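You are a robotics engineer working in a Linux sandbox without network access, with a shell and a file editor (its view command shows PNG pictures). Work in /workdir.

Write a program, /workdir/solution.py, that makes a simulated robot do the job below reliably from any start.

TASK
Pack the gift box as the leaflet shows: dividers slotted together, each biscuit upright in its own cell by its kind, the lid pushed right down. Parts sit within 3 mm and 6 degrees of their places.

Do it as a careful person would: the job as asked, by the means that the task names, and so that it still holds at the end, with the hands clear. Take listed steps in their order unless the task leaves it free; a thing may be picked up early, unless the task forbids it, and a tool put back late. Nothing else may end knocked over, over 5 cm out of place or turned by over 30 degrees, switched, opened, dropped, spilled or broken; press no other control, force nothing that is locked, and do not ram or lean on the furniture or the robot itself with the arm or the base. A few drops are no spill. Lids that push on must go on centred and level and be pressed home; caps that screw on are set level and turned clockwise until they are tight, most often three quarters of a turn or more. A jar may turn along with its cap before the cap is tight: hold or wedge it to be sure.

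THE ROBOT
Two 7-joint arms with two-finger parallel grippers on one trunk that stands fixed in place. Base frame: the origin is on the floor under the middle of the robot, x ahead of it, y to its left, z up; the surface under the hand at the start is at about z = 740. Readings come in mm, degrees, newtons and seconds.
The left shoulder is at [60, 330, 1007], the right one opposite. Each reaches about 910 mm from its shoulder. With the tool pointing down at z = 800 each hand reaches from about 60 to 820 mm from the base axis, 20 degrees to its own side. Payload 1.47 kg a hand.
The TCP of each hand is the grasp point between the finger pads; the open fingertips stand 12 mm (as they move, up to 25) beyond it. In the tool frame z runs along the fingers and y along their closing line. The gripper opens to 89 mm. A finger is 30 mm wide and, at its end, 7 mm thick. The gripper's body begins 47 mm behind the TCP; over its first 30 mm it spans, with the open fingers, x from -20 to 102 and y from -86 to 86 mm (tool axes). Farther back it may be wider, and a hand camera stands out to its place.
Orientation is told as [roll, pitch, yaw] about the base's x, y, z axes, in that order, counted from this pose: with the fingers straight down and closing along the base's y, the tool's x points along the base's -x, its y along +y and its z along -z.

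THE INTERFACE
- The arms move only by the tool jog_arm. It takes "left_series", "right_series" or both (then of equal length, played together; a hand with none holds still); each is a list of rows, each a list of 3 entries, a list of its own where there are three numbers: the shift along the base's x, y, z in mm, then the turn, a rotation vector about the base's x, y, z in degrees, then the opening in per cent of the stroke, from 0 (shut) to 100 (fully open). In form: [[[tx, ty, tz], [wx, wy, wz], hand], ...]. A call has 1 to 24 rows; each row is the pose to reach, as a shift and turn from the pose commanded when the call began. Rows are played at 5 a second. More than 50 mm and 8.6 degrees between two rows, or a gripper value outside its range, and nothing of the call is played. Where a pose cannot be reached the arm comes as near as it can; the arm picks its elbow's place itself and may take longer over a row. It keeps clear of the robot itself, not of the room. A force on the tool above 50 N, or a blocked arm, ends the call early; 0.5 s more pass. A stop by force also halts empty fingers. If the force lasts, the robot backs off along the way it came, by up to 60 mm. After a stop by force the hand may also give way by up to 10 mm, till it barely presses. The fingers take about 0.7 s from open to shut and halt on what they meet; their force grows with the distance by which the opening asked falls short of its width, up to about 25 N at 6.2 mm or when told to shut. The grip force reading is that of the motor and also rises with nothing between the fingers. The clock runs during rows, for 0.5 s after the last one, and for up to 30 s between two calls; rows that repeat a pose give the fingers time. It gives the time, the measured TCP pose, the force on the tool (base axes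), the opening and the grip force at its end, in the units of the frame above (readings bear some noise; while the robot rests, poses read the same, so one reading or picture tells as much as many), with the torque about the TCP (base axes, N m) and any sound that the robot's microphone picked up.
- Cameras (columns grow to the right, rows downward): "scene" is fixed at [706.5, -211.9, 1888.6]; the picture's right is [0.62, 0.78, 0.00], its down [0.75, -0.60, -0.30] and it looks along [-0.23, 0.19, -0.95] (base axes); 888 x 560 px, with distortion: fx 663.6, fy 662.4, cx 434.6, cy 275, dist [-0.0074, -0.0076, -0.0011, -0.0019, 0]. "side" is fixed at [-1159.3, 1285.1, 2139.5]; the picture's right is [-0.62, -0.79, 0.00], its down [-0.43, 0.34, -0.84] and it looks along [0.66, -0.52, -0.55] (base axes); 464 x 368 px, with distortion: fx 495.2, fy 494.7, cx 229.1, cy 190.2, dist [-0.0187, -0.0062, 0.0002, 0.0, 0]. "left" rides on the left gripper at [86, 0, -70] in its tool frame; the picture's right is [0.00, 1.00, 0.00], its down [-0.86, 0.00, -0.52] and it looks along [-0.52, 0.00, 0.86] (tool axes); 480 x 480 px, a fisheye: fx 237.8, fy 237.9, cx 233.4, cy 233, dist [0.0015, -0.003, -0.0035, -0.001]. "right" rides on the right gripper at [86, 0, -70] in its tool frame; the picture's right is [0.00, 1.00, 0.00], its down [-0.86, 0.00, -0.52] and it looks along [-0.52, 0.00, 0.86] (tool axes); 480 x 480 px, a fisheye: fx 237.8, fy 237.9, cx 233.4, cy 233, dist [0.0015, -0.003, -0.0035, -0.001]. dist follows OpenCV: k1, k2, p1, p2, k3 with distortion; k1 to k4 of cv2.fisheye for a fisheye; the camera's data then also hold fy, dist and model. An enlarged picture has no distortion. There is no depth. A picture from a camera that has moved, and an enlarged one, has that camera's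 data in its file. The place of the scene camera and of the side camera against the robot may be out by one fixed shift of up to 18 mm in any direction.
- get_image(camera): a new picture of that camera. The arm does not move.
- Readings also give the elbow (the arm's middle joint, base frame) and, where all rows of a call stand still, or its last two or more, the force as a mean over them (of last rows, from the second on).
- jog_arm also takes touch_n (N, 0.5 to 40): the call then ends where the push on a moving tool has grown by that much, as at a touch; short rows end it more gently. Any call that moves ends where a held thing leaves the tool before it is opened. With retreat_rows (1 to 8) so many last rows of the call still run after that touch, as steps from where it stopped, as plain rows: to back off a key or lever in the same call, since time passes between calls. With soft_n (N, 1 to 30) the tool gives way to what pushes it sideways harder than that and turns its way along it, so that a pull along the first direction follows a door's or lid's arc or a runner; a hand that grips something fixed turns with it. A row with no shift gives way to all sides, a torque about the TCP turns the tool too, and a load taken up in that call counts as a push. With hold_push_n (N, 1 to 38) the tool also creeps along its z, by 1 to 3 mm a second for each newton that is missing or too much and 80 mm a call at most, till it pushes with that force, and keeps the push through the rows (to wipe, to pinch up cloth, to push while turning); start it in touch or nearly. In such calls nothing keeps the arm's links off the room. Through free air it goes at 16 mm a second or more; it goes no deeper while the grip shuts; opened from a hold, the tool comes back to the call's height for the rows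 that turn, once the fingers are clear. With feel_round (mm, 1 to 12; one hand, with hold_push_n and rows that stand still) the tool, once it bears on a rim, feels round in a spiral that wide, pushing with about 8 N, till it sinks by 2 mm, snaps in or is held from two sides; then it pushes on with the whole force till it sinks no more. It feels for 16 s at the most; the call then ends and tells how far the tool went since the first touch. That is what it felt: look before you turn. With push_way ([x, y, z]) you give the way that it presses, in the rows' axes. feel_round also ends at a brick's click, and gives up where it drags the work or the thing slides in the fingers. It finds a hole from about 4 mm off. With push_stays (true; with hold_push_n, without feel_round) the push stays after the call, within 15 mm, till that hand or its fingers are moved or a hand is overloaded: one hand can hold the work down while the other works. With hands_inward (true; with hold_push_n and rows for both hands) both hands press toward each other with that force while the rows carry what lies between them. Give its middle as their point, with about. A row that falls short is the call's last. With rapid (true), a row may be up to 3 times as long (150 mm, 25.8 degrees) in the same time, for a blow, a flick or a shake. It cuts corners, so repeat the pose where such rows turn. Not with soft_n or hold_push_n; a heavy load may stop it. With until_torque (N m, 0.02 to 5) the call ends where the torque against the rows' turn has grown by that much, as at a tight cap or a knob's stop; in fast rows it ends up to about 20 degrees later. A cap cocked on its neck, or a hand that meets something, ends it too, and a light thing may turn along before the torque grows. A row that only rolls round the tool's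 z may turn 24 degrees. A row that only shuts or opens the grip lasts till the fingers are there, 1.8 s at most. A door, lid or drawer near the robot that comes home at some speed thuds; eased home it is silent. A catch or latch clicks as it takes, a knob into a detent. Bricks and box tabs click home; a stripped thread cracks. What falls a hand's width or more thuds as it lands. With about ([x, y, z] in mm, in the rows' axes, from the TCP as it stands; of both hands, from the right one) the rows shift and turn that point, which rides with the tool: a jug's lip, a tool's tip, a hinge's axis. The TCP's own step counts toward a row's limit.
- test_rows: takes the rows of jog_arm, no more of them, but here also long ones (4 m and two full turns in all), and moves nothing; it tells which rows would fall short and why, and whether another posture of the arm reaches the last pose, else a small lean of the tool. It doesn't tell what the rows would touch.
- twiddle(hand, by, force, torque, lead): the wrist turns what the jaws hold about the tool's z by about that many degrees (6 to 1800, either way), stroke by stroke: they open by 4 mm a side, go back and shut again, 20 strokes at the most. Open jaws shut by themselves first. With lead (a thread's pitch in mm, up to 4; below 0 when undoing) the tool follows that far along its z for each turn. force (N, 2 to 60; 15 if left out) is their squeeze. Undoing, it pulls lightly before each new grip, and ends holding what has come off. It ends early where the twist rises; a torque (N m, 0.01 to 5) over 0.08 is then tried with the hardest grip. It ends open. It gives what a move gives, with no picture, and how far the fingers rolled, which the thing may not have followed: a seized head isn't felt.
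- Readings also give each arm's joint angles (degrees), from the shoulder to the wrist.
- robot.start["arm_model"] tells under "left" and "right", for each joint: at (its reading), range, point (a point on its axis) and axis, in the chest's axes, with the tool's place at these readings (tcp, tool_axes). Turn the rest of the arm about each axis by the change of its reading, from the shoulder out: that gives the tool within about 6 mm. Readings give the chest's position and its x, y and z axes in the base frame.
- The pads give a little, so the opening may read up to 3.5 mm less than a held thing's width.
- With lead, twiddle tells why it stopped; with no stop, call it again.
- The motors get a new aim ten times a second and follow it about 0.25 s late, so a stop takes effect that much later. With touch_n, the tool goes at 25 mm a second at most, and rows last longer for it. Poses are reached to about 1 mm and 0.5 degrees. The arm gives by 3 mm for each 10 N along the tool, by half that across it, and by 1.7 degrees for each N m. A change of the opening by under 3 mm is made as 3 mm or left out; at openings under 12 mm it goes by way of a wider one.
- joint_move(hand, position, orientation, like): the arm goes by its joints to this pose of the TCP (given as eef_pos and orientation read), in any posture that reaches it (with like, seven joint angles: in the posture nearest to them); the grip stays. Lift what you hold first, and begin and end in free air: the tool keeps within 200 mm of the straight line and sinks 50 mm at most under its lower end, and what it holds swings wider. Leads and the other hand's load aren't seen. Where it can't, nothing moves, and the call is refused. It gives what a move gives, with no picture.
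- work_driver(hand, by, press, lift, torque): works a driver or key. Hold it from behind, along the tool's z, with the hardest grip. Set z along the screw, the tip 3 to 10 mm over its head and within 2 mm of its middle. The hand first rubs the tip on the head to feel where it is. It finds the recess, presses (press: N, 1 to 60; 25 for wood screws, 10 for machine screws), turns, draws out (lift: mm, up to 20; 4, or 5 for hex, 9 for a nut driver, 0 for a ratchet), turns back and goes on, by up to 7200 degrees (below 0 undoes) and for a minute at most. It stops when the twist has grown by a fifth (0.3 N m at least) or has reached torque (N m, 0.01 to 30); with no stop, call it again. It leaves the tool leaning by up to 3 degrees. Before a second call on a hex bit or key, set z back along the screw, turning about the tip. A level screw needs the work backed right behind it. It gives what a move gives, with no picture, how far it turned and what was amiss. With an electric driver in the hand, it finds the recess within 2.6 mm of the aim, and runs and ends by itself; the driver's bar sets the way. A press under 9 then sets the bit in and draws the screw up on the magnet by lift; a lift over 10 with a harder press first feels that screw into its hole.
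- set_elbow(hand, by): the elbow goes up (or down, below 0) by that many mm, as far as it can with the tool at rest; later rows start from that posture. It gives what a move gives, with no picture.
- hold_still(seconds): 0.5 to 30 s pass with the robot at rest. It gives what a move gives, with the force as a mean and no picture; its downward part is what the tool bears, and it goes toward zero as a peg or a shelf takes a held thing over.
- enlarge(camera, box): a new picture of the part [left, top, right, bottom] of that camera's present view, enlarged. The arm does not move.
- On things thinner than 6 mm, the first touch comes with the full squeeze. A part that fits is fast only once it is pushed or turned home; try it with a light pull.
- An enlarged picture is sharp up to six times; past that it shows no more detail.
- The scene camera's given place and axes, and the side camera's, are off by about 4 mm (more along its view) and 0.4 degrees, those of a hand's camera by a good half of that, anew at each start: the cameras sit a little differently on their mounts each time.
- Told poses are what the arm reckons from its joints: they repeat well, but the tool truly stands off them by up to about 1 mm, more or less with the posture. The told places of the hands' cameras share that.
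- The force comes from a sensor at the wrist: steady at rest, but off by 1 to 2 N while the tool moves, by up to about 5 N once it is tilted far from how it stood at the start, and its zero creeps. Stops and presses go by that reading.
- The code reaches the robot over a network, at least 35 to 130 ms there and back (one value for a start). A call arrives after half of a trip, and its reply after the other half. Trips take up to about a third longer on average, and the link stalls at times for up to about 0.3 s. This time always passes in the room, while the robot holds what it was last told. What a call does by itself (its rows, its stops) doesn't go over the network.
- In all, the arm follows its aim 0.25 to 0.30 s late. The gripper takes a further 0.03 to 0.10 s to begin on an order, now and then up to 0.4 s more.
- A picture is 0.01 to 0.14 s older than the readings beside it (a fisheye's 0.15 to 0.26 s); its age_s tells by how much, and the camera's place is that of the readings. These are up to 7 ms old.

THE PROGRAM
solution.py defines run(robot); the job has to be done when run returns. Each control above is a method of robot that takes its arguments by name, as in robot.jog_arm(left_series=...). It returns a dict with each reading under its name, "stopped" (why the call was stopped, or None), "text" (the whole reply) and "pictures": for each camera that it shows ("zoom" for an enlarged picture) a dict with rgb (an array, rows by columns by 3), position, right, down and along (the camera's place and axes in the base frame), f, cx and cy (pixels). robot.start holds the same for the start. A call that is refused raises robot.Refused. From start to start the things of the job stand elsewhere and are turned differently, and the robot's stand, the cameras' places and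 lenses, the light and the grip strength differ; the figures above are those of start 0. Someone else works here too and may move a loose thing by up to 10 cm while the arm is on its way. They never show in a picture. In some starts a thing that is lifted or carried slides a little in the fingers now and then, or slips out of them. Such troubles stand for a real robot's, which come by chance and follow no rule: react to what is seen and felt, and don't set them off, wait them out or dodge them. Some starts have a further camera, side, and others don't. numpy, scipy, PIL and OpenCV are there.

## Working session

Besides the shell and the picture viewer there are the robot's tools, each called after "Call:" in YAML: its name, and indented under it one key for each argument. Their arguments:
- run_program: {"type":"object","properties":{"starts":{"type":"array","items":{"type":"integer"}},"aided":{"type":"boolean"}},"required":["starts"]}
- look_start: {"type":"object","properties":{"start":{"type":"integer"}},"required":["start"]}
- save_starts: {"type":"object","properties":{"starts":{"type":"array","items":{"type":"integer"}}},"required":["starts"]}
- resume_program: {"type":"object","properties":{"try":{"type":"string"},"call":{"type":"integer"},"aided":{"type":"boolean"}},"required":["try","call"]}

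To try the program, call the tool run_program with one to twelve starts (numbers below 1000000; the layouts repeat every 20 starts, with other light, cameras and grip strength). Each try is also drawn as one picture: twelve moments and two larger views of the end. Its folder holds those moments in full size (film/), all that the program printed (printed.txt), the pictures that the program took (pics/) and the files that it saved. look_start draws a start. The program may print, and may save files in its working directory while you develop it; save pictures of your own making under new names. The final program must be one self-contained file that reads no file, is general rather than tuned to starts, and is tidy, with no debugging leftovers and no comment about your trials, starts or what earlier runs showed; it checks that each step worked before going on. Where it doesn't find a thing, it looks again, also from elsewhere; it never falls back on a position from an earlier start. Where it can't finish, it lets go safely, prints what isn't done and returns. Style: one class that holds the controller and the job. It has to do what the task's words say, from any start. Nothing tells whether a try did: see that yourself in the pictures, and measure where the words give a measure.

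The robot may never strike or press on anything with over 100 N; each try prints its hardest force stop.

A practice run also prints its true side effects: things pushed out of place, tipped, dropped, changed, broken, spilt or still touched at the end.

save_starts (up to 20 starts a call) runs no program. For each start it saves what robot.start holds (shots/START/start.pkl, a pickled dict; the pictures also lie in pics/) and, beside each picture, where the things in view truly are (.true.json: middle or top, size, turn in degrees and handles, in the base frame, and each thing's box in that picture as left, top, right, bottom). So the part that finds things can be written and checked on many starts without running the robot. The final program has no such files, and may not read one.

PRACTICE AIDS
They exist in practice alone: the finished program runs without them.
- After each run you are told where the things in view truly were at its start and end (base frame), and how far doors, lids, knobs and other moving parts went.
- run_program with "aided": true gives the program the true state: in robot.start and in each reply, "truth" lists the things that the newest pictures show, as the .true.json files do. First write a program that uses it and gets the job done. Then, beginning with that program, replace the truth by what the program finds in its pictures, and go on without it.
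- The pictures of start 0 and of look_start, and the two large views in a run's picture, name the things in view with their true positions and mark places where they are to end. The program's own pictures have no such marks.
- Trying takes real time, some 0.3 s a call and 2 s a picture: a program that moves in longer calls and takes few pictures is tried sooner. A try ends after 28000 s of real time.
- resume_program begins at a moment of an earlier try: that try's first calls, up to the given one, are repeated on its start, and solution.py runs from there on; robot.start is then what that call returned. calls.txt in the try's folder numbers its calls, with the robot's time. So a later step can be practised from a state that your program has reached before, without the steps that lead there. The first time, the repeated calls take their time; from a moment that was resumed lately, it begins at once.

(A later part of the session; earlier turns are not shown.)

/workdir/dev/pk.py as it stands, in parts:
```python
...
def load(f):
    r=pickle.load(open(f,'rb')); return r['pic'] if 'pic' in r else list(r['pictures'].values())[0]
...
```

```bash
cd /workdir; cat src/a_geometry.py; cat dev/p_hand.py; cat dev/tail.py
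```

```text
"""Packs the biscuit gift box: dividers, biscuits, lid. Lengths are in mm, angles in degrees."""
from contextlib import suppress
from itertools import chain, product
from types import SimpleNamespace

import cv2
import numpy as np
from scipy.linalg import block_diag
from scipy.optimize import least_squares
from scipy.spatial.transform import Rotation

# The robot.
SIDE = {'left': 1, 'right': -1}
OTHER = {'left': 'right', 'right': 'left'}
SHOULDER = {hand: np.array([60, 330 * side, 1007]) for hand, side in SIDE.items()}
STROKE = 88.8
TOOL_DOWN = np.diag([-1.0, 1.0, -1.0])
WRIST = 247  # behind the TCP
CAMERA_OFFSET = 86  # along the tool's x
X, Y, UP = np.eye(3)

# The work.
TABLE = 740.0
TRAY = TABLE + 10
BOX = np.array([106.0, 80.5, 42.0])  # half length, half width, height
WALL = 3.0
FLOOR = TABLE + 4
RIM = TABLE + BOX[2]
LID = np.array([110.3, 84.8, 23.0])
WINDOW = np.array([93.15, 67.65])
DIVIDER_HEIGHT = 24.0
DIVIDER_THICKNESS = 2.6
LONG, SHORT = 204.0, 153.0
BISCUIT_HALF_HEIGHT = 16.0
LEAFLET_WIDTH = 425
LEAFLET_SIDE = np.array([(0, 0, 0), (141, 0, 265), (180, 0, 0)])  # the corners of its stand, seen from one end

# The leaflet, in its order and in the box's frame. Dividers: length, x, y, turn.
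DIVIDERS = [(LONG, 0, 26, 0), (LONG, 0, -26, 0), (SHORT, 0, 0, 90), (SHORT, 52, 0, 90), (SHORT, -52, 0, 90)]
CELLS = {'chocolate': [(78, 52), (78, -52), (-78, 52), (-78, -52)],
         'vanilla': [(78, 0), (-78, 0), (26, 52), (-26, -52)],
         'pistachio': [(-26, 52), (26, -52), (26, 0), (-26, 0)]}


# ---------------------------------------------------------------- geometry

def pose(place=(0, 0, 0), axes=np.eye(3)):
    result = np.eye(4)
    result[:3, :3], result[:3, 3] = axes, place
    return result


def twist(x=0, y=0, z=0, about_x=0, about_y=0, about_z=0):
    """A shift and a turn (rotation vector) as a pose."""
    return pose((x, y, z), Rotation.from_rotvec([about_x, about_y, about_z], degrees=True).as_matrix())


def level(x, y, z, yaw=0):
    return twist(x, y, z, 0, 0, yaw)


def downward(x, y, z, yaw):
    """The pose of a tool that points straight down."""
    return level(x, y, z, yaw) @ pose(axes=TOOL_DOWN)


def inverse(frame):
    return pose(-frame[:3, :3].T @ frame[:3, 3], frame[:3, :3].T)


def apply(frame, points):
    return np.asarray(points, float) @ frame[:3, :3].T + frame[:3, 3]


def raised(frame, by):
    return level(0, 0, by) @ frame


def unit(vectors):
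    vectors = np.asarray(vectors, float)
    return vectors / (np.linalg.norm(vectors, axis=-1, keepdims=True) + 1e-12)


def wrap(angle, period=360):
    return (angle + period / 2) % period - period / 2


def heading(frame):
    """How far a frame is turned about the vertical, its tilt aside."""
    _, _, z, w = Rotation.from_matrix(frame[:3, :3]).as_quat()
    return wrap(2 * np.degrees(np.arctan2(z, w)))


def tool_yaw(tool):
    return heading(tool @ pose(axes=TOOL_DOWN))


def standing_on(place, axis):
    """A frame at a place whose z is this axis."""
    across = unit(np.cross(axis, (1, 0.01, 0.1)))
    return pose(place, np.column_stack([np.cross(across, axis), across, axis]))


def turn_between(start, end):
    return Rotation.from_matrix(end[:3, :3] @ start[:3, :3].T).as_rotvec(degrees=True)


def angle_between(a, b):
    return np.degrees(np.arccos(np.clip(unit(a) @ unit(b), -1, 1)))


def near(a, b, distance, angle):
    return np.linalg.norm(a[:3, 3] - b[:3, 3]) < distance and np.linalg.norm(turn_between(a, b)) < angle


def apart(a, b):
    """The distance between two points, seen from above."""
    return np.hypot(a[0] - b[0], a[1] - b[1])


def ramp(values, low, high):
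    return np.clip((values - low) / (high - low), 0, 1)


def search(score, middle, scatter, rounds):
    """Seeks the best score by rounds of random tries, each drawn round the best of the round before."""
    random = np.random.default_rng(0)
    steps = random.standard_normal((300, len(scatter))) @ scatter
    for _ in range(rounds):
        tries = middle + steps
        scores = score(tries)
        best = tries[np.argsort(-scores)[:20]]
        steps = random.standard_normal((150, 20)) @ (best - (middle + best.mean(0)) / 2) / np.sqrt(20)
        middle = best.mean(0)
    return middle, scores.max()


def azimuth(hand, place):
    return np.degrees(np.arctan2(place[1] - SHOULDER[hand][1], place[0] - SHOULDER[hand][0]))


def wrist_angle(hand, tool):
    """The last joint's angle when the tool points downward and the elbow is up."""
    return wrap(SIDE[hand] * (180 + tool_yaw(tool) - azimuth(hand, tool[:3, 3])))


def overreach(hand, tool):
    """By how much a pose lies beyond the arm's easy reach."""
    x, y, z = apply(inverse(tool), SHOULDER[hand])
    return max(np.hypot(np.hypot(x, y) - 76, z + WRIST) - 632, 0)


def cramp(hand, tool):
    """By how much a pose brings the wrist too near the shoulder."""
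    return max(185 - apart(apply(tool, (0, 0, -WRIST)), SHOULDER[hand]), 0)


def fingertip(opening):
    """How far the fingertips stand beyond the TCP."""
    return np.interp(opening, [0, 22, 42, 53, 67, 89], [24.4, 25.1, 23.8, 22.4, 19.4, 12.2])


def hand_blocks(opening):
    """One half of a hand as blocks in the tool's frame, each given by two corners: from the fingertip to the wrist."""
    tip, half = fingertip(opening), opening / 2
    return np.array([[(-15, 0, tip - 16), (15, half + 8, tip)], [(-15, 0, tip - 40), (15, half + 13.5, tip - 7.5)],
                     [(-20, 0, -47), (20, half + 28, tip - 38)], [(-40, 0, -130), (108, 62, -47)],
                     [(-55, 0, -330), (55, 55, -130)]])


def hand_points(tool, opening):
    """Points all over a hand."""
    shares = np.array(list(product(np.linspace(0, 1, 4), np.linspace(-1, 1, 5), np.linspace(0, 1, 5))))
    return apply(tool, np.vstack([low + (high - low) * shares for low, high in hand_blocks(opening)]))


def clearance(tool, opening, points):
    """The gap between a hand and the nearest of these points; below 0 where one is inside it."""
    local, blocks = apply(inverse(tool), points)[:, None], hand_blocks(opening)
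    gaps = np.maximum(blocks[:, 0] - local, local - blocks[:, 1])
    gaps[..., 1] = np.abs(local[..., 1]) - blocks[:, 1, 1]
    return (np.linalg.norm(np.maximum(gaps, 0), axis=-1) + np.minimum(gaps.max(-1), 0)).min(initial=1000)


def sweep(hand, start, goal, wrist_now, step):
    """Poses on the straight way to a goal; they spin the way that keeps the wrist off its stop."""
    wrist = wrist_angle(hand, goal) - wrist_now
    swing = azimuth(hand, goal[:3, 3]) - azimuth(hand, start[:3, 3]) + SIDE[hand] * wrist
    spin = swing + wrap(tool_yaw(goal) - tool_yaw(start) - swing)
    spun = level(0, 0, 0, spin) @ start
    lean = spun[:3, :3].T @ turn_between(spun, goal)
    shift = goal[:3, 3] - start[:3, 3]
    count = int(max(np.linalg.norm(shift) / step, (abs(spin) + np.linalg.norm(lean)) / 8.3)) + 1
    return [pose(start[:3, 3] + shift * share, (level(0, 0, 0, spin * share) @ start @ twist(0, 0, 0, *lean * share))[:3, :3])
            for share in np.arange(1, count + 1) / count]
import random as _rnd
def run(robot):
    p = _new(robot); R = _rnd.SystemRandom()
    truth = [t for t in p.now['truth'] if 'biscuit' in t['name']]
    p.get_ready()
    p.look_down('left', 470, 240, 90)
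    seen = lambda: [t for t in p.robot.pic['truth'] if 'biscuit' in t['name'] and not within(p.box, BOX, t['centre'])]
    cells = [(78, 0), (-78, 0), (26, 52), (-26, -52), (-26, 52), (26, -52)]
    def handle(t, lean):
        kind = t['name'].split()[0]
        others = [np.array(o['centre']) for o in seen() if apart(o['centre'], t['centre']) > 5]
        b = p.measure_biscuit('left', SimpleNamespace(kind=kind if t['tilt'] < 140 else None, place=np.array(t['centre']), others=others))
        if b is None: return
        grip = b.grip
        if lean:
            c = pose(b.place, grip[:3, :3]); turn = c @ twist(about_y=lean) @ inverse(c)
            grip = raised(turn @ grip, abs(lean) / 12); b.axis = turn[:3, :3] @ b.axis
        held = p.take_biscuit('left', b, grip, 58)
        if held is None: return
        held = p.turn_biscuit('left', held, kind)
        _log('RESULT true tilt', t['tilt'], 'lean', lean, 'passed', held is not None)
        if held is not None: p.place_biscuit('right', cells.pop(0), held)
        for arm in SIDE: p.put_back(arm)
    for t in [t for t in seen() if t['tilt'] > 140]:
        handle(t, R.choice([0, 20, -20, 35, -35]))
    for k in range(2):
        p.look_down('left', 470, 240, 90)
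        ts = [t for t in seen() if t['tilt'] < 5 and 420 < t['centre'][0] < 620]
        t = R.choice(ts); kind = t['name'].split()[0]
        b = p.measure_biscuit('left', SimpleNamespace(kind=kind, place=np.array(t['centre']), others=[]))
        if b is None or p.take_biscuit('left', b, b.grip, 58) is None: continue
        p.travel('left', downward(*b.place[:2], 880, 0 if k else 180))
        p.move('left', level(*b.place[:2], 0) @ level(0, 15, 840) @ twist(about_x=-65) @ downward(0, 0, 0, 90))
        p.grip('left', 58); p.rise('left', 930)
        p.look_down('left', 470, 240, 90)
        for t in [t for t in seen() if t['tilt'] > 60][:1]: handle(t, 0)
    for arm in SIDE: p.park(arm)
_fb = fit_biscuit
def fit_biscuit(views, kind, place, axis, spread, sway, rounds=10):
    r = _fb(views, kind, place, axis, spread, sway, rounds)
    if place[2] > 900: _log('  FIT', kind, 'score %.2f' % r.score, 'tilt %.0f' % angle_between(axis, r.axis), 'shift', (r.place - place).round(1), [v.n for v in views])
    return r


# ======================= development only =======================
import pickle as _pk, functools as _ft, sys as _sys, traceback as _tb
np.set_printoptions(suppress=True, precision=2, linewidth=200)
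_LOG = open('log.txt', 'w', buffering=1)
_P = [None]
def _log(*a): print('%6.1f' % _P[0].now['time'], *a, file=_LOG)
def _fmt(x):
    if isinstance(x, np.ndarray) and x.shape == (4, 4):
        return 'T(%.1f %.1f %.1f|%.1f t%.1f)' % (*x[:3, 3], heading(x) if x[2, 2] > 0.01 else tool_yaw(x), np.degrees(np.arccos(min(1, abs(x[2, 2])))))
    if isinstance(x, SimpleNamespace):
        if hasattr(x, 'rgb'): return 'v%s' % getattr(x, 'n', '?')
        if hasattr(x, 'frame'): return 'D(%s s%.2f b%.2f)' % (_fmt(x.frame), getattr(x, 'score', 0), getattr(x, 'breadth', 0))
        if hasattr(x, 'score'): return 'B(%s %s t%.0f s%.2f)' % (x.kind, x.place.round(1), angle_between(x.axis, UP), x.score)
        if hasattr(x, 'outline'): return 'S%d' % (2 * x.size[0]) if hasattr(x, 'size') else 'plate'
        if hasattr(x, 'place'): return 'R(%s)' % x.place.round(1)
    if isinstance(x, (list, tuple)): return '[' + ' '.join(_fmt(y) for y in x[:14]) + ']'
    if isinstance(x, np.ndarray): return str(x.round(1)).replace('\n', '') if x.size < 10 else 'arr'
    if isinstance(x, float): return '%.2f' % x
    return str(x)
def _wrap(f, name, method, enter=True):
    if isinstance(f, staticmethod): return f
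    @_ft.wraps(f)
    def g(*a, **k):
        b = a[1:] if method else a
        if enter: _log('>', name, *map(_fmt, b))
        try: r = f(*a, **k)
        except Exception as e:
            if name.startswith(('pack_', 'get_ready')): _log(_tb.format_exc() if not isinstance(e, RuntimeError) else 'ERROR %s' % e)
            raise
        _log('<' if enter else ' ', name, *([] if enter else map(_fmt, b[:3])), '=', _fmt(r))
        return r
    return g
_QUIET = set('gap way_out look_across tool width holds play way move feel grip rise travel stops park easiest either_way look effort awkwardness missed lies_free middle obstacles seek_lid find clamp close_in lift look_from look_down look_over view_box pack is_loose seated best_grip pinch put_back light_push'.split())
for _n, _f in list(vars(Packer).items()):
    if callable(_f) and not _n.startswith('_') and _n not in _QUIET: setattr(Packer, _n, _wrap(_f, _n, True))
for _n in ('fit_shape', 'size_up_biscuit', 'seek_frame', 'seek_biscuits', 'seek_dividers', 'size_up_divider', 'seated_biscuit', 'seek_change'):
    globals()[_n] = _wrap(globals()[_n], _n, False, False)
_fm = fit_mount
def fit_mount(*a):
    r = _fm(*a); _log('  mount', r[0][:3, 3], Rotation.from_matrix(r[0][:3, :3]).as_rotvec(degrees=True), _fmt(r[1]), round(r[2], 2)); return r
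class _Robot:
    def __init__(s, r): s.r = r; s.start = r.start; s.Refused = r.Refused; s.pic = None; s.calls = 0
    def __getattr__(s, n):
        def g(**k):
            s.calls += 1
            r = getattr(s.r, n)(**k)
            if n == 'get_image': s.pic = r
            if n in ('jog_arm', 'joint_move'):
                h = k.get('hand') or ('left' if 'left_series' in k else 'right')
                snd = [l[:90] for l in r['text'].split('\n') if any(w in l for w in ('thud', 'click', 'crack', 'short'))]
                if r['stopped'] or snd or 'touch_n' in k:
                    _log('  call', s.calls, h, r[h + '_eef_pos'], r[h + '_orientation'], 'F', r[h + '_force'], 'M', r[h + '_moment'], 'w', r[h + '_grip_width'], (r['stopped'] or '')[:120], *snd)
            return r
        return g
_look = Packer.look
_N = [0]
_LAST = {}
def _inhand(s, hand, r):
    if not s.holds(hand) or not r.get('truth'): return []
    T = s.tool(hand)
    t = min(r['truth'], key=lambda t: np.linalg.norm(t['centre'] - apply(T, (0, 0, 28))))
    return ['HELD', t['name'][:9], apply(inverse(T), t['centre']).round(1), 'yaw', round(wrap(t['yaw'] - tool_yaw(T), 180), 1), 'tilt', t['tilt'], 'F', s.now[hand + '_gripper_force']]
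def _look2(s, hand):
    v = _look(s, hand); _N[0] += 1; v.n = _N[0]; r = s.robot.pic
    _pk.dump(dict(pic=r['pictures'][hand], truth=r.get('truth'), now={k: x for k, x in s.now.items() if k.startswith(hand)}, hand=hand, mount=s.mount[hand], box=s.box, leaflet=s.leaflet, slots=list(s.slots)), open('v%d.pkl' % v.n, 'wb'))
    _log('  look v%d' % v.n, 'call', s.robot.calls, hand, _fmt(v.tool), 'w', s.width(hand), 'J3 %.0f' % s.now[hand + '_joint angles'][2], *_inhand(s, hand, r))
    return v
Packer.look = _look2
def _new(robot):
    p = Packer(_Robot(robot)); _P[0] = p
    return p
def run(robot):
    p = _new(robot)
    try: p.pack()
    except Exception: _tb.print_exc(); _log(_tb.format_exc())
```

```bash
cd /workdir; grep -n -E "turn_biscuit|meet|pass_over|RESULT|lift_elbow|short|FIT|place_biscuit" runs/038_start86/log.txt | cut -c1-330 | head -60
```

```text
2:   0.0 > lift_elbow right T(400.0 -350.0 1020.0|-90.0 t0.0)
3:   2.0 < lift_elbow = True
4:   2.0 > lift_elbow left T(400.0 350.0 1020.0|90.0 t0.0)
5:   4.2 < lift_elbow = True
8:   9.8 > lift_elbow right T(500.0 -45.5 1059.7|-89.9 t0.1)
9:  11.1 < lift_elbow = True
30:  55.5 > lift_elbow left T(469.8 325.9 1060.1|89.8 t0.1)
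31:  57.4 < lift_elbow = True
41:  80.8 > turn_biscuit left T(-1.4 0.0 22.5|0.0 t0.1) pistachio
42:  80.8 > meet left T(-1.4 0.0 22.5|0.0 t0.1) [T(0.0 0.0 21.0|90.0 t0.0) T(0.0 0.0 21.0|-90.0 t0.0)] 58
43:  92.9 < meet = T(0.0 0.0 21.0|-90.0 t0.0)
47:  97.2   FIT chocolate score 0.20 tilt 31 shift [-1.4 -0.2  0. ] [15, 16, 17]
48:  97.2   FIT vanilla score 0.35 tilt 19 shift [ 0.  -3.2 -1.2] [15, 16, 17]
49:  97.2   FIT pistachio score 1.00 tilt 30 shift [-1.4 -1.   0.6] [15, 16, 17]
51: 107.8 > pass_over left T(398.5 -0.6 981.2|-119.6 t88.6) True
52: 115.9 < pass_over = T(0.4 0.0 21.5|0.2 t0.2)
53: 115.9 < turn_biscuit = T(0.4 0.0 21.5|0.2 t0.2)
54: 115.9 RESULT true tilt 180 lean 20 passed True
55: 115.9 > place_biscuit right [78 0] T(0.4 0.0 21.5|0.2 t0.2)
58: 120.2 > lift_elbow right T(520.7 13.4 910.2|-159.7 t29.2)
59: 120.2 < lift_elbow = False
62: 121.9 > lift_elbow right T(522.2 10.7 922.1|-160.4 t28.9)
63: 121.9 < lift_elbow = False
65: 123.8 > lift_elbow right T(522.0 11.1 930.0|-160.4 t28.9)
66: 123.8 < lift_elbow = False
67: 123.8 < place_biscuit = None
69: 124.7 > lift_elbow right T(522.1 11.1 930.1|-160.4 t28.9)
70: 124.7 < lift_elbow = False
72: 125.6 > lift_elbow right T(522.0 11.1 930.1|-160.4 t28.9)
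73: 125.6 < lift_elbow = False
75: 126.5 > lift_elbow right T(522.1 11.0 930.1|-160.4 t28.9)
76: 126.5 < lift_elbow = False
95: 175.6 > lift_elbow left T(469.6 326.0 1059.5|89.9 t0.2)
96: 177.2 < lift_elbow = True
144: 276.0 > lift_elbow left T(470.1 325.9 1060.0|89.9 t0.2)
145: 277.4 < lift_elbow = True
159: 304.4 > turn_biscuit left T(-0.3 0.0 20.4|0.0 t0.0) vanilla
160: 304.4 > meet left T(-0.3 0.0 20.4|0.0 t0.0) [T(0.0 0.0 21.0|90.0 t0.0) T(0.0 0.0 21.0|-90.0 t0.0)] 58
163: 319.8 < meet = T(0.0 0.0 21.0|90.0 t0.0)
170: 325.0   FIT chocolate score 0.27 tilt 93 shift [ 1.8 -1.8  1. ] [37, 38, 39]
171: 325.0   FIT vanilla score 0.10 tilt 40 shift [6.6 1.4 0.5] [37, 38, 39]
172: 325.0   FIT pistachio score 0.27 tilt 93 shift [ 1.8 -1.8  1. ] [37, 38, 39]
173: 325.0 > pass_over left T(400.2 -0.3 979.8|0.4 t90.0) False
176: 330.2 < pass_over = None
177: 330.2 < turn_biscuit = None
178: 330.2 RESULT true tilt 180 lean 0 passed False
```

```bash
cd /workdir; sed -n 41,80p runs/038_start86/log.txt | cut -c1-330; grep -n "joint angles\|joint" runs/038_start86/calls.txt | head; sed -n 1,5p runs/038_start86/calls.txt | cut -c1-300; python3 - <<'E'
import pickle
for n in (15,16,17):
    d=pickle.load(open(f'runs/038_start86/v{n}.pkl','rb')); print(d['now'])
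d=pickle.load(open('shots/0/start.pkl','rb')) if __import__('os').path.exists('shots/0/start.pkl') else None
if d: print(d['arm_model'])
E
```

```text
  80.8 > turn_biscuit left T(-1.4 0.0 22.5|0.0 t0.1) pistachio
  80.8 > meet left T(-1.4 0.0 22.5|0.0 t0.1) [T(0.0 0.0 21.0|90.0 t0.0) T(0.0 0.0 21.0|-90.0 t0.0)] 58
  92.9 < meet = T(0.0 0.0 21.0|-90.0 t0.0)
  94.2   look v15 call 50 right T(480.5 -81.2 981.2|-90.0 t89.6) w 58.0 J3 -94
  95.8   look v16 call 52 right T(319.2 -80.5 981.0|-90.7 t89.5) w 58.0 J3 -103
  97.2   look v17 call 54 right T(399.6 -80.3 981.2|-90.3 t90.0) w 58.0 J3 -98
  97.2   FIT chocolate score 0.20 tilt 31 shift [-1.4 -0.2  0. ] [15, 16, 17]
  97.2   FIT vanilla score 0.35 tilt 19 shift [ 0.  -3.2 -1.2] [15, 16, 17]
  97.2   FIT pistachio score 1.00 tilt 30 shift [-1.4 -1.   0.6] [15, 16, 17]
 102.4   call 57 right [387.9, -19.0, 981.2] [-173.0, 88.5, 67.2] F [0.4, -2.6, 0.4] M [-0.04, 0.04, 0.23] w 58.0 
 107.8 > pass_over left T(398.5 -0.6 981.2|-119.6 t88.6) True
 115.9 < pass_over = T(0.4 0.0 21.5|0.2 t0.2)
 115.9 < turn_biscuit = T(0.4 0.0 21.5|0.2 t0.2)
 115.9 RESULT true tilt 180 lean 20 passed True
 115.9 > place_biscuit right [78 0] T(0.4 0.0 21.5|0.2 t0.2)
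 115.9   call 64 right [519.3, 15.0, 882.3] [-0.3, 29.2, -159.3] F [0.4, -0.9, 0.0] M [0.12, 0.03, 0.05] w 41.2  right hand out of reach, approached as far as the arm can: row 13 (row 13: joint 1 at its 
 119.2   call 65 right [520.7, 13.4, 910.2] [-0.2, 29.2, -159.8] F [0.2, -1.1, -0.2] M [0.15, 0.01, 0.07] w 41.2  right hand out of reach, approached as far as the arm can: row 2 (row 2: joint 1 at its en
 120.2 > lift_elbow right T(520.7 13.4 910.2|-159.7 t29.2)
 120.2 < lift_elbow = False
 120.2   call 67 right [521.3, 12.0, 908.1] [-0.6, 29.0, -160.1] F [0.5, -1.0, -0.2] M [0.13, 0.02, 0.07] w 41.2  right hand out of reach, approached as far as the arm can: row 1 (row 1: joint 1 at its en
 121.1   call 68 right [522.2, 10.7, 922.1] [-0.6, 28.9, -160.6] F [0.0, -0.8, -0.2] M [0.11, -0.02, 0.05] w 41.2  right hand out of reach, approached as far as the arm can: row 1 (row 1: joint 1 at its en
 121.9 > lift_elbow right T(522.2 10.7 922.1|-160.4 t28.9)
 121.9 < lift_elbow = False
 121.9   call 70 right [522.1, 10.9, 922.1] [-0.7, 28.9, -160.6] F [0.1, -0.9, -0.1] M [0.12, 0.0, 0.06] w 41.2  right hand out of reach, approached as far as the arm can: row 1 (row 1: joint 1 at its en
 123.8 > lift_elbow right T(522.0 11.1 930.0|-160.4 t28.9)
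 123.8 < lift_elbow = False
 123.8 < place_biscuit = None
 123.8   call 73 right [522.1, 11.1, 930.1] [-0.6, 28.9, -160.6] F [0.4, -0.8, -0.3] M [0.12, 0.02, 0.06] w 41.2  right hand out of reach, approached as far as the arm can: row 1 (row 1: joint 1 at its en
 124.7 > lift_elbow right T(522.1 11.1 930.1|-160.4 t28.9)
 124.7 < lift_elbow = False
 124.7   call 75 right [522.0, 11.1, 930.1] [-0.6, 28.9, -160.6] F [0.3, -0.8, -0.3] M [0.13, 0.01, 0.06] w 41.2  right hand out of reach, approached as far as the arm can: row 1 (row 1: joint 1 at its en
 125.6 > lift_elbow right T(522.0 11.1 930.1|-160.4 t28.9)
 125.6 < lift_elbow = False
 125.6   call 77 right [522.1, 11.0, 930.1] [-0.6, 28.9, -160.6] F [0.4, -0.9, -0.2] M [0.13, 0.02, 0.06] w 41.2  right hand out of reach, approached as far as the arm can: row 1 (row 1: joint 1 at its en
 126.5 > lift_elbow right T(522.1 11.0 930.1|-160.4 t28.9)
 126.5 < lift_elbow = False
 126.5   call 79 right [521.5, 10.8, 834.8] [-0.6, 28.9, -160.6] F [0.3, -0.7, -0.3] M [0.11, 0.02, 0.05] w 41.2 
 132.0   call 80 right [520.9, 10.8, 785.7] [-0.6, 28.9, -160.5] F [0.5, -0.8, -0.3] M [0.11, 0.03, 0.06] w 41.2 stopped in row 14 (right hand): the force on the tool changed by as much as was asked; the commanded pose now lies on th
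 137.8 > measure_biscuit left R([647. 138. 756.])
 137.8   call 83 right [407.6, -274.9, 965.6] [0.0, 9.1, -111.4] F [0.0, -0.2, 0.2] M [0.03, 0.01, 0.01] w 53.2  right hand out of reach, approached as far as the arm can: row 9 (row 9: joint 6, 7 at its
1:1 2.0 s joint_move
2:2 4.2 s joint_move
8:8 11.1 s joint_move
30:30 57.4 s joint_move
101:101 177.2 s joint_move
177:177 277.4 s joint_move
1 2.0 s joint_move
2 4.2 s joint_move
3 5.7 s jog_arm
4 5.7 s get_image
5 7.4 s jog_arm
{'right_eef_pos': [480.5, -81.2, 981.2], 'right_orientation': [-6.7, 89.6, -96.7], 'right_force': [0.0, -2.0, 0.9], 'right_moment': [-0.11, 0.04, -0.01], 'right_grip_width': 58.0, 'right_gripper_force': 0.1, 'right_joint angles': [103.9, -100.3, -94.1, 138.6, -20.4, 28.0, -78.3], 'right_elbow': [180.0, -597.1, 951.0], "right joints allow a turn about the tool's z of": [310.0, -110.0]}
{'right_eef_pos': [319.2, -80.5, 981.0], 'right_orientation': [-13.8, 89.5, -104.4], 'right_force': [0.0, -2.0, 0.8], 'right_moment': [-0.1, 0.04, -0.01], 'right_grip_width': 58.0, 'right_gripper_force': 0.0, 'right_joint angles': [79.5, -95.1, -103.0, 171.0, -23.7, 19.0, -79.4], 'right_elbow': [56.9, -625.2, 968.9], "right joints allow a turn about the tool's z of": [320.0, -120.0]}
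{'right_eef_pos': [399.6, -80.3, 981.2], 'right_orientation': [-85.6, 89.7, -175.6], 'right_force': [0.0, -1.9, 1.0], 'right_moment': [-0.13, 0.04, 0.0], 'right_grip_width': 58.0, 'right_gripper_force': 0.0, 'right_joint angles': [92.7, -98.6, -98.3, 155.0, -21.5, 22.6, -78.4], 'right_elbow': [125.1, -616.0, 956.0], "right joints allow a turn about the tool's z of": [320.0, -110.0]}
{'left': {'at': [-92.81, -20.74, 72.16, 114.98, 20.67, 72.78, 151.8], 'range': [[-175.0, 175.0], [-116.0, 118.0], [-175.0, 175.0], [-3.0, 181.0], [-175.0, 175.0], [-95.0, 178.0], [-175.0, 175.0]], 'point': [[60.0, 330.0, 0.0], [60.0, 330.0, 0.0], [65.1, 226.4, 274.0], [114.3, 243.8, 279.7], [434.5, 384.4, 247.4], [434.5, 384.4, 247.4], [501.4, 420.2, 150.3]], 'axis': [[0.0, 0.0, -1.0], [-0.9988, -0.0491, 0.0], [-0.0174, 0.3537, -0.9352], [-0.3496, 0.8741, 0.3371], [-0.8418, -0.4511, 0.2966], [-0.4723, 0.8814, 0.0], [0.0005, 0.0003, 1.0]], 'slides': [False, False, False, False, False, False, False], 'tcp': [501.3, 420.2, 0.5], 'tool_axes': [[-1.0, 0.0002, 0.0005], [0.0002, 1.0, -0.0003], [-0.0005, -0.0003, -1.0]]}, 'right': {'at': [29.91, 0.47, 3.87, 109.59, -0.03, 69.94, -146.24], 'range': [[-175.0, 175.0], [-116.0, 118.0], [-175.0, 175.0], [-3.0, 181.0], [-175.0, 175.0], [-95.0, 178.0], [-175.0, 175.0]], 'point': [[60.0, -330.0, 0.0], [60.0, -330.0, 0.0], [62.1, -328.8, 293.0], [105.7, -299.6, 292.6], [395.2, -106.0, 247.9], [395.2, -106.0, 247.9], [458.4, -63.7, 150.9]], 'axis': [[0.0, 0.0, 1.0], [-0.4986, 0.8668, 0.0], [0.0071, 0.0041, 1.0], [-0.5559, 0.8312, 0.0006], [0.7807, 0.5224, -0.343], [-0.5561, 0.8311, 0.0], [0.0, 0.0, -1.0]], 'slides': [False, False, False, False, False, False, False], 'tcp': [458.4, -63.7, 1.1], 'tool_axes': [[-1.0, -0.0004, 0.0], [-0.0004, 1.0, 0.0], [0.0, 0.0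, -1.0]]}}
```

```bash
cd /workdir; for d in runs/038_start*; do echo $d; grep -E "RESULT|FIT" $d/log.txt | awk '{ if ($2=="FIT") { if ($5>0.45) print "   ",$0 } else print }' | cut -c1-140; done; grep -c "lift_elbow = False" runs/038_*/log.txt
```

```text
runs/038_start106
     100.6   FIT pistachio score 1.00 tilt 29 shift [-0.5 -1.1 -0.3] [15, 16, 17]
 119.5 RESULT true tilt 180 lean 20 passed True
 185.1 RESULT true tilt 180 lean -20 passed False
 280.2 RESULT true tilt 180 lean 0 passed False
 407.2 RESULT true tilt 180 lean 0 passed False
runs/038_start115
     101.6   FIT chocolate score 0.73 tilt 7 shift [-0.1 -0.5 -2. ] [15, 16, 17]
 117.6 RESULT true tilt 180 lean 0 passed True
     204.4   FIT pistachio score 0.98 tilt 6 shift [-0.4 -0.5 -0.1] [27, 28, 29]
 222.6 RESULT true tilt 180 lean 0 passed True
     311.5   FIT vanilla score 0.81 tilt 8 shift [ 0.4 -1.4  0.5] [39, 40, 41]
 332.2 RESULT true tilt 134 lean 0 passed True
runs/038_start126
     119.8   FIT pistachio score 1.00 tilt 41 shift [-0.4 -0.5  0.8] [18, 19, 20]
 137.8 RESULT true tilt 180 lean -35 passed True
     222.9   FIT pistachio score 0.96 tilt 6 shift [-1.   5.7  0.6] [30, 31, 32]
 240.7 RESULT true tilt 180 lean 0 passed True
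 317.7 RESULT true tilt 180 lean 0 passed False
runs/038_start135
     100.4   FIT chocolate score 0.81 tilt 37 shift [ 0.   1.9 -0.4] [15, 16, 17]
 119.1 RESULT true tilt 180 lean -35 passed True
     209.1   FIT pistachio score 0.99 tilt 7 shift [0.2 2.6 0.2] [27, 28, 29]
 227.1 RESULT true tilt 180 lean 0 passed True
     313.8   FIT vanilla score 0.80 tilt 13 shift [-0.  -0.6  0. ] [39, 40, 41]
 334.4 RESULT true tilt 134 lean 0 passed True
runs/038_start146
     125.1   FIT vanilla score 0.49 tilt 33 shift [ 1.2 -3.   1.4] [18, 19, 20]
     125.1   FIT pistachio score 1.03 tilt 45 shift [0.6 0.4 2.2] [18, 19, 20]
 141.9 RESULT true tilt 180 lean -35 passed True
     227.3   FIT pistachio score 0.99 tilt 3 shift [0.5 0.  1. ] [30, 31, 32]
 245.8 RESULT true tilt 180 lean 0 passed True
     334.4   FIT pistachio score 0.99 tilt 3 shift [0.7 1.  0.9] [42, 43, 44]
 353.5 RESULT true tilt 180 lean 0 passed True
runs/038_start166
      98.1   FIT pistachio score 1.02 tilt 28 shift [ 0.  -1.8  1.5] [15, 16, 17]
 117.0 RESULT true tilt 180 lean 20 passed True
 186.0 RESULT true tilt 180 lean -35 passed False
 287.9 RESULT true tilt 180 lean 0 passed False
     392.9   FIT chocolate score 0.67 tilt 27 shift [-0.3 -2.2  0.2] [37, 38, 39]
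 405.7 RESULT true tilt 76 lean 0 passed False
runs/038_start35
     102.3   FIT chocolate score 0.80 tilt 23 shift [-1.6  0.2 -2.3] [15, 16, 17]
 118.5 RESULT true tilt 180 lean -20 passed True
     205.6   FIT pistachio score 0.97 tilt 4 shift [ 0.4  0.4 -2.1] [27, 28, 29]
 221.3 RESULT true tilt 180 lean 0 passed True
runs/038_start55
     103.8   FIT chocolate score 0.71 tilt 28 shift [-3.3  1.9 -1.3] [15, 16, 17]
 120.9 RESULT true tilt 180 lean 20 passed True
     209.3   FIT pistachio score 0.97 tilt 8 shift [-4.2  0.7 -0.6] [27, 28, 29]
 227.6 RESULT true tilt 180 lean 0 passed True
     307.9   FIT pistachio score 0.98 tilt 5 shift [-2.6  1.2 -0.9] [39, 40, 41]
 323.9 RESULT true tilt 180 lean 0 passed True
runs/038_start66
     122.8   FIT pistachio score 0.98 tilt 5 shift [-0.  -0.8  0.4] [18, 19, 20]
 140.5 RESULT true tilt 180 lean 0 passed True
     226.3   FIT pistachio score 0.98 tilt 4 shift [ 0.3 -0.9  1.2] [30, 31, 32]
 241.2 RESULT true tilt 180 lean 0 passed True
     352.5   FIT vanilla score 0.83 tilt 4 shift [-2.  -0.9 -0.2] [42, 43, 44]
 370.3 RESULT true tilt 180 lean 0 passed True
runs/038_start75
      97.7   FIT chocolate score 0.74 tilt 45 shift [-1.1 -2.2 -0. ] [15, 16, 17]
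 115.4 RESULT true tilt 180 lean 20 passed True
     202.2   FIT pistachio score 0.96 tilt 3 shift [-0.3 -0.1 -0.9] [27, 28, 29]
 221.9 RESULT true tilt 137 lean 0 passed True
     303.1   FIT vanilla score 0.87 tilt 7 shift [ 0.1 -0.1  0.1] [39, 40, 41]
 320.8 RESULT true tilt 180 lean 0 passed True
runs/038_start86
      97.2   FIT pistachio score 1.00 tilt 30 shift [-1.4 -1.   0.6] [15, 16, 17]
 115.9 RESULT true tilt 180 lean 20 passed True
 330.2 RESULT true tilt 180 lean 0 passed False
runs/038_start95
      98.8   FIT chocolate score 0.70 tilt 35 shift [-1.7 -2.3  0.1] [15, 16, 17]
 117.4 RESULT true tilt 180 lean 20 passed True
     203.9   FIT pistachio score 0.94 tilt 8 shift [-0.4 -2.  -0.1] [27, 28, 29]
 223.9 RESULT true tilt 137 lean 0 passed True
     304.1   FIT pistachio score 0.96 tilt 2 shift [-1.  -0.8 -0.1] [39, 40, 41]
 319.7 RESULT true tilt 180 lean 0 passed True
runs/038_start106/log.txt:6
runs/038_start115/log.txt:0
runs/038_start126/log.txt:0
runs/038_start135/log.txt:0
runs/038_start146/log.txt:0
runs/038_start166/log.txt:6
runs/038_start35/log.txt:0
runs/038_start55/log.txt:0
runs/038_start66/log.txt:0
runs/038_start75/log.txt:0
runs/038_start86/log.txt:6
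runs/038_start95/log.txt:0
```

```bash
cd /workdir; awk '$1>241 && $1<330' runs/038_start126/log.txt | cut -c1-260; echo; awk '$1>350 && $1<410' runs/038_start166/log.txt | cut -c1-260
```

```text
 247.0   look v33 call 139 right T(420.6 27.7 835.5|2.0 t0.2) w 40.2 J3 -99 HELD pistachio [-0.3  0.3 20.5] yaw -44.0 tilt 6 F 7.7
 247.0 > see_box right v33
 247.0   fit_shape [v33] S212 T(498.5 31.3 740.0|2.0 t0.0) = T(499.2 30.2 740.0|1.9 t0.0)
 247.0 < see_box = True
 248.1   call 141 right [421.2, 27.9, 793.2] [0.5, 0.1, 2.0] F [0.1, 0.2, 0.3] M [-0.04, 0.02, 0.0] w 40.2 
 252.8 < place_biscuit = None
 258.5   look v34 call 146 left T(469.9 326.7 1059.7|90.2 t0.1) w 56.3 J3 -18
 258.5 > measure_biscuit left R([556. 314. 766.])
 261.4   look v35 call 148 left T(466.8 313.0 847.6|90.3 t0.2) w 56.3 J3 -18
 263.2   look v36 call 150 left T(645.9 314.6 847.4|90.8 t0.1) w 56.3 J3 -15
 264.7   look v37 call 152 left T(555.3 314.3 836.2|90.4 t0.3) w 56.3 J3 -18
 264.7   size_up_biscuit [v35 v36 v37] vanilla [556. 314. 766.] = B(vanilla [553.9 313.1 766. ] t0 s0.79)
 264.7 < measure_biscuit = B(vanilla [553.9 313.1 766. ] t0 s0.79)
 264.7 > take_biscuit left B(vanilla [553.9 313.1 766. ] t0 s0.79) T(553.9 313.1 787.0|80.6 t0.0) 58
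 267.7   call 155 left [553.4, 313.2, 787.0] [-0.1, 0.0, 80.2] F [0.0, 0.6, 0.0] M [-0.09, 0.01, -0.02] w 56.3 
 274.2 < take_biscuit = T(0.0 0.0 21.2|0.0 t0.0)
 286.6   look v38 call 165 left T(469.9 325.7 1060.1|89.9 t0.4) w 58.4 J3 20
 286.6 > measure_biscuit left R([551. 349. 766.])
 288.7   look v39 call 167 left T(472.0 392.8 846.3|60.4 t0.2) w 58.4 J3 13
 290.6   look v40 call 169 left T(630.1 305.4 846.2|60.4 t0.2) w 58.4 J3 15
 292.2   look v41 call 171 left T(551.0 348.8 837.7|60.9 t0.3) w 58.4 J3 15
 292.2   size_up_biscuit [v39 v40 v41] None [551. 349. 766.] = B(None [549.2 348.1 765.6] t180 s0.57)
 292.2 < measure_biscuit = B(None [549.2 348.1 765.6] t180 s0.57)
 292.2 > take_biscuit left B(None [549.2 348.1 765.6] t180 s0.57) T(549.2 348.1 786.6|50.6 t0.0) 58
 299.9   call 174 left [549.1, 348.6, 786.8] [-0.1, 0.1, 50.6] F [-0.2, 0.7, -0.1] M [-0.11, -0.03, -0.02] w 58.4 
 306.5 < take_biscuit = T(0.3 0.0 21.5|0.0 t0.1)
 306.5 > turn_biscuit left T(0.3 0.0 21.5|0.0 t0.1) vanilla
 306.5 > meet left T(0.3 0.0 21.5|0.0 t0.1) [T(0.0 0.0 21.0|90.0 t0.0) T(0.0 0.0 21.0|-90.0 t0.0)] 58
 306.5   call 179 left [404.0, 30.5, 975.7] [0.1, -0.3, 50.5] F [0.0, 0.3, -0.4] M [-0.05, 0.0, -0.02] w 38.1 stopped in row 9 (left hand): the held thing left the tool; the commanded pose is now the measured one heard: thud
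 313.6 < meet = None
 313.6 > pass_over left T(403.6 30.5 954.2|50.5 t0.4) False
 317.7 < pass_over = None
 317.7 < turn_biscuit = None
 317.7 RESULT true tilt 180 lean 0 passed False

 351.0 < lift_elbow = True
 351.0 > measure_biscuit left R([421. 380. 770.])
 351.0   call 213 right [371.2, -259.3, 999.5] [0.8, 32.6, -103.6] F [-0.1, 0.0, 0.4] M [-0.02, -0.01, -0.01] w 74.5  right hand out of reach, approached as far as the arm can: row 1 (row 1: joint 6, 7 at its
 354.2   look v34 call 215 left T(331.9 363.3 851.3|100.5 t0.0) w 58.5 J3 -8
 354.2   call 216 right [370.6, -260.6, 1000.6] [0.8, 32.6, -103.6] F [0.2, -0.2, 0.4] M [0.0, 0.04, 0.02] w 74.5  right hand out of reach, approached as far as the arm can: row 1 (row 1: joint 6, 7 at its
 357.0   look v35 call 218 left T(510.0 396.4 850.8|100.5 t0.1) w 58.5 J3 -11
 357.0   call 219 right [370.6, -261.7, 999.5] [0.5, 31.9, -103.7] F [0.2, -0.1, 0.7] M [-0.04, 0.04, 0.01] w 74.5  right hand out of reach, approached as far as the arm can: row 1 (row 1: joint 6, 7 at its
 359.5   look v36 call 221 left T(421.0 380.1 841.0|100.5 t0.0) w 58.5 J3 -11
 359.5   size_up_biscuit [v34 v35 v36] chocolate [421. 380. 770.] = B(chocolate [422.  380.4 771.8] t76 s0.81)
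 359.5 < measure_biscuit = B(chocolate [422.  380.4 771.8] t76 s0.81)
 359.5 > take_biscuit left B(chocolate [422.  380.4 771.8] t76 s0.81) T(425.3 377.8 788.3|139.9 t14.3) 58
 359.5   call 222 right [369.6, -262.0, 999.9] [0.6, 31.9, -103.7] F [-0.2, 0.1, 0.7] M [-0.06, -0.01, -0.02] w 74.5  right hand out of reach, approached as far as the arm can: row 1 (row 1: joint 6, 7 at its
 365.1   call 225 left [425.7, 377.6, 788.8] [0.5, -14.4, 139.9] F [0.2, -0.3, -0.8] M [0.07, 0.09, 0.0] w 58.5 
 372.3 < take_biscuit = T(-0.2 0.0 17.9|0.0 t89.8)
 372.3 > turn_biscuit left T(-0.2 0.0 17.9|0.0 t89.8) chocolate
 372.3 > meet left T(-0.2 0.0 17.9|0.0 t89.8) [T(0.0 0.0 21.0|90.0 t0.0) T(0.0 0.0 21.0|-90.0 t0.0)] 58
 372.3   call 231 right [368.6, -262.7, 1000.7] [0.9, 31.5, -103.6] F [0.4, -0.2, 0.6] M [-0.02, 0.07, 0.04] w 58.5  right hand out of reach, approached as far as the arm can: row 1 (row 1: joint 6, 7 at its
 376.3   call 233 right [367.6, -262.7, 1000.8] [0.6, 30.8, -104.2] F [0.4, 0.0, 0.9] M [-0.06, 0.07, 0.03] w 58.5  right hand out of reach, approached as far as the arm can: row 1 (row 1: joint 6, 7 at its
 388.6 < meet = T(0.0 0.0 21.0|-90.0 t0.0)
 389.8   look v37 call 239 right T(400.2 -113.4 980.7|179.8 t45.5) w 58.5 J3 -67
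 391.6   look v38 call 241 right T(400.5 -1.0 1093.6|179.7 t45.0) w 58.5 J3 -66
 392.9   look v39 call 243 right T(400.8 -56.8 1037.0|179.8 t44.9) w 58.5 J3 -66
 392.9   FIT chocolate score 0.67 tilt 27 shift [-0.3 -2.2  0.2] [37, 38, 39]
 392.9   FIT vanilla score 0.09 tilt 2 shift [ 0.3 -1.  -1.2] [37, 38, 39]
 392.9   FIT pistachio score 0.09 tilt 3 shift [ 0.1 -1.1 -1.2] [37, 38, 39]
 398.1   call 246 right [384.1, -28.8, 1000.3] [-55.6, 16.2, 160.3] F [0.3, -0.6, 0.8] M [-0.04, 0.07, 0.07] w 58.5 stopped in row 4 (right hand): the force on the tool changed by as much as was asked (hand on the other arm); the comman
 399.4 > pass_over left T(400.0 -1.9 980.1|168.8 t57.1) False
 402.2   call 249 right [350.2, -299.6, 1036.0] [-18.9, 6.6, -126.6] F [-0.2, -0.1, 0.4] M [-0.01, -0.05, -0.01] w 74.5  right hand out of reach, approached as far as the arm can: row 14 (row 14: joint 6, 7 at i
 405.7 < pass_over = None
 405.7 < turn_biscuit = None
 405.7 RESULT true tilt 76 lean 0 passed False
 405.7   call 250 right [350.1, -299.8, 1034.3] [-18.9, 6.6, -126.7] F [0.2, -0.1, 0.3] M [0.0, 0.02, 0.01] w 74.5  right hand out of reach, approached as far as the arm can: row 1 (row 1: joint 6, 7 at its
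```

```bash
cd /workdir; python3 - <<'E'
import pickle, numpy as np, cv2
ims=[]
for n in (37,38,39):
    d=pickle.load(open(f'runs/038_start166/v{n}.pkl','rb')); ims.append(cv2.resize(d['pic']['rgb'][120:420,90:390,::-1],(600,600),interpolation=cv2.INTER_CUBIC))
    print([ (t['name'],t['centre'],t['tilt'],t['yaw']) for t in d['truth'] if t['centre'][2]>900])
cv2.imwrite('v/m.png',np.hstack(ims))
E
```

```text
[('chocolate sandwich biscuit', [400.0, -2.0, 979.0], 45, -70.0)]
[('chocolate sandwich biscuit', [400.0, -1.0, 979.0], 45, -70.0)]
[('chocolate sandwich biscuit', [400.0, -1.0, 979.0], 45, -70.0)]
```

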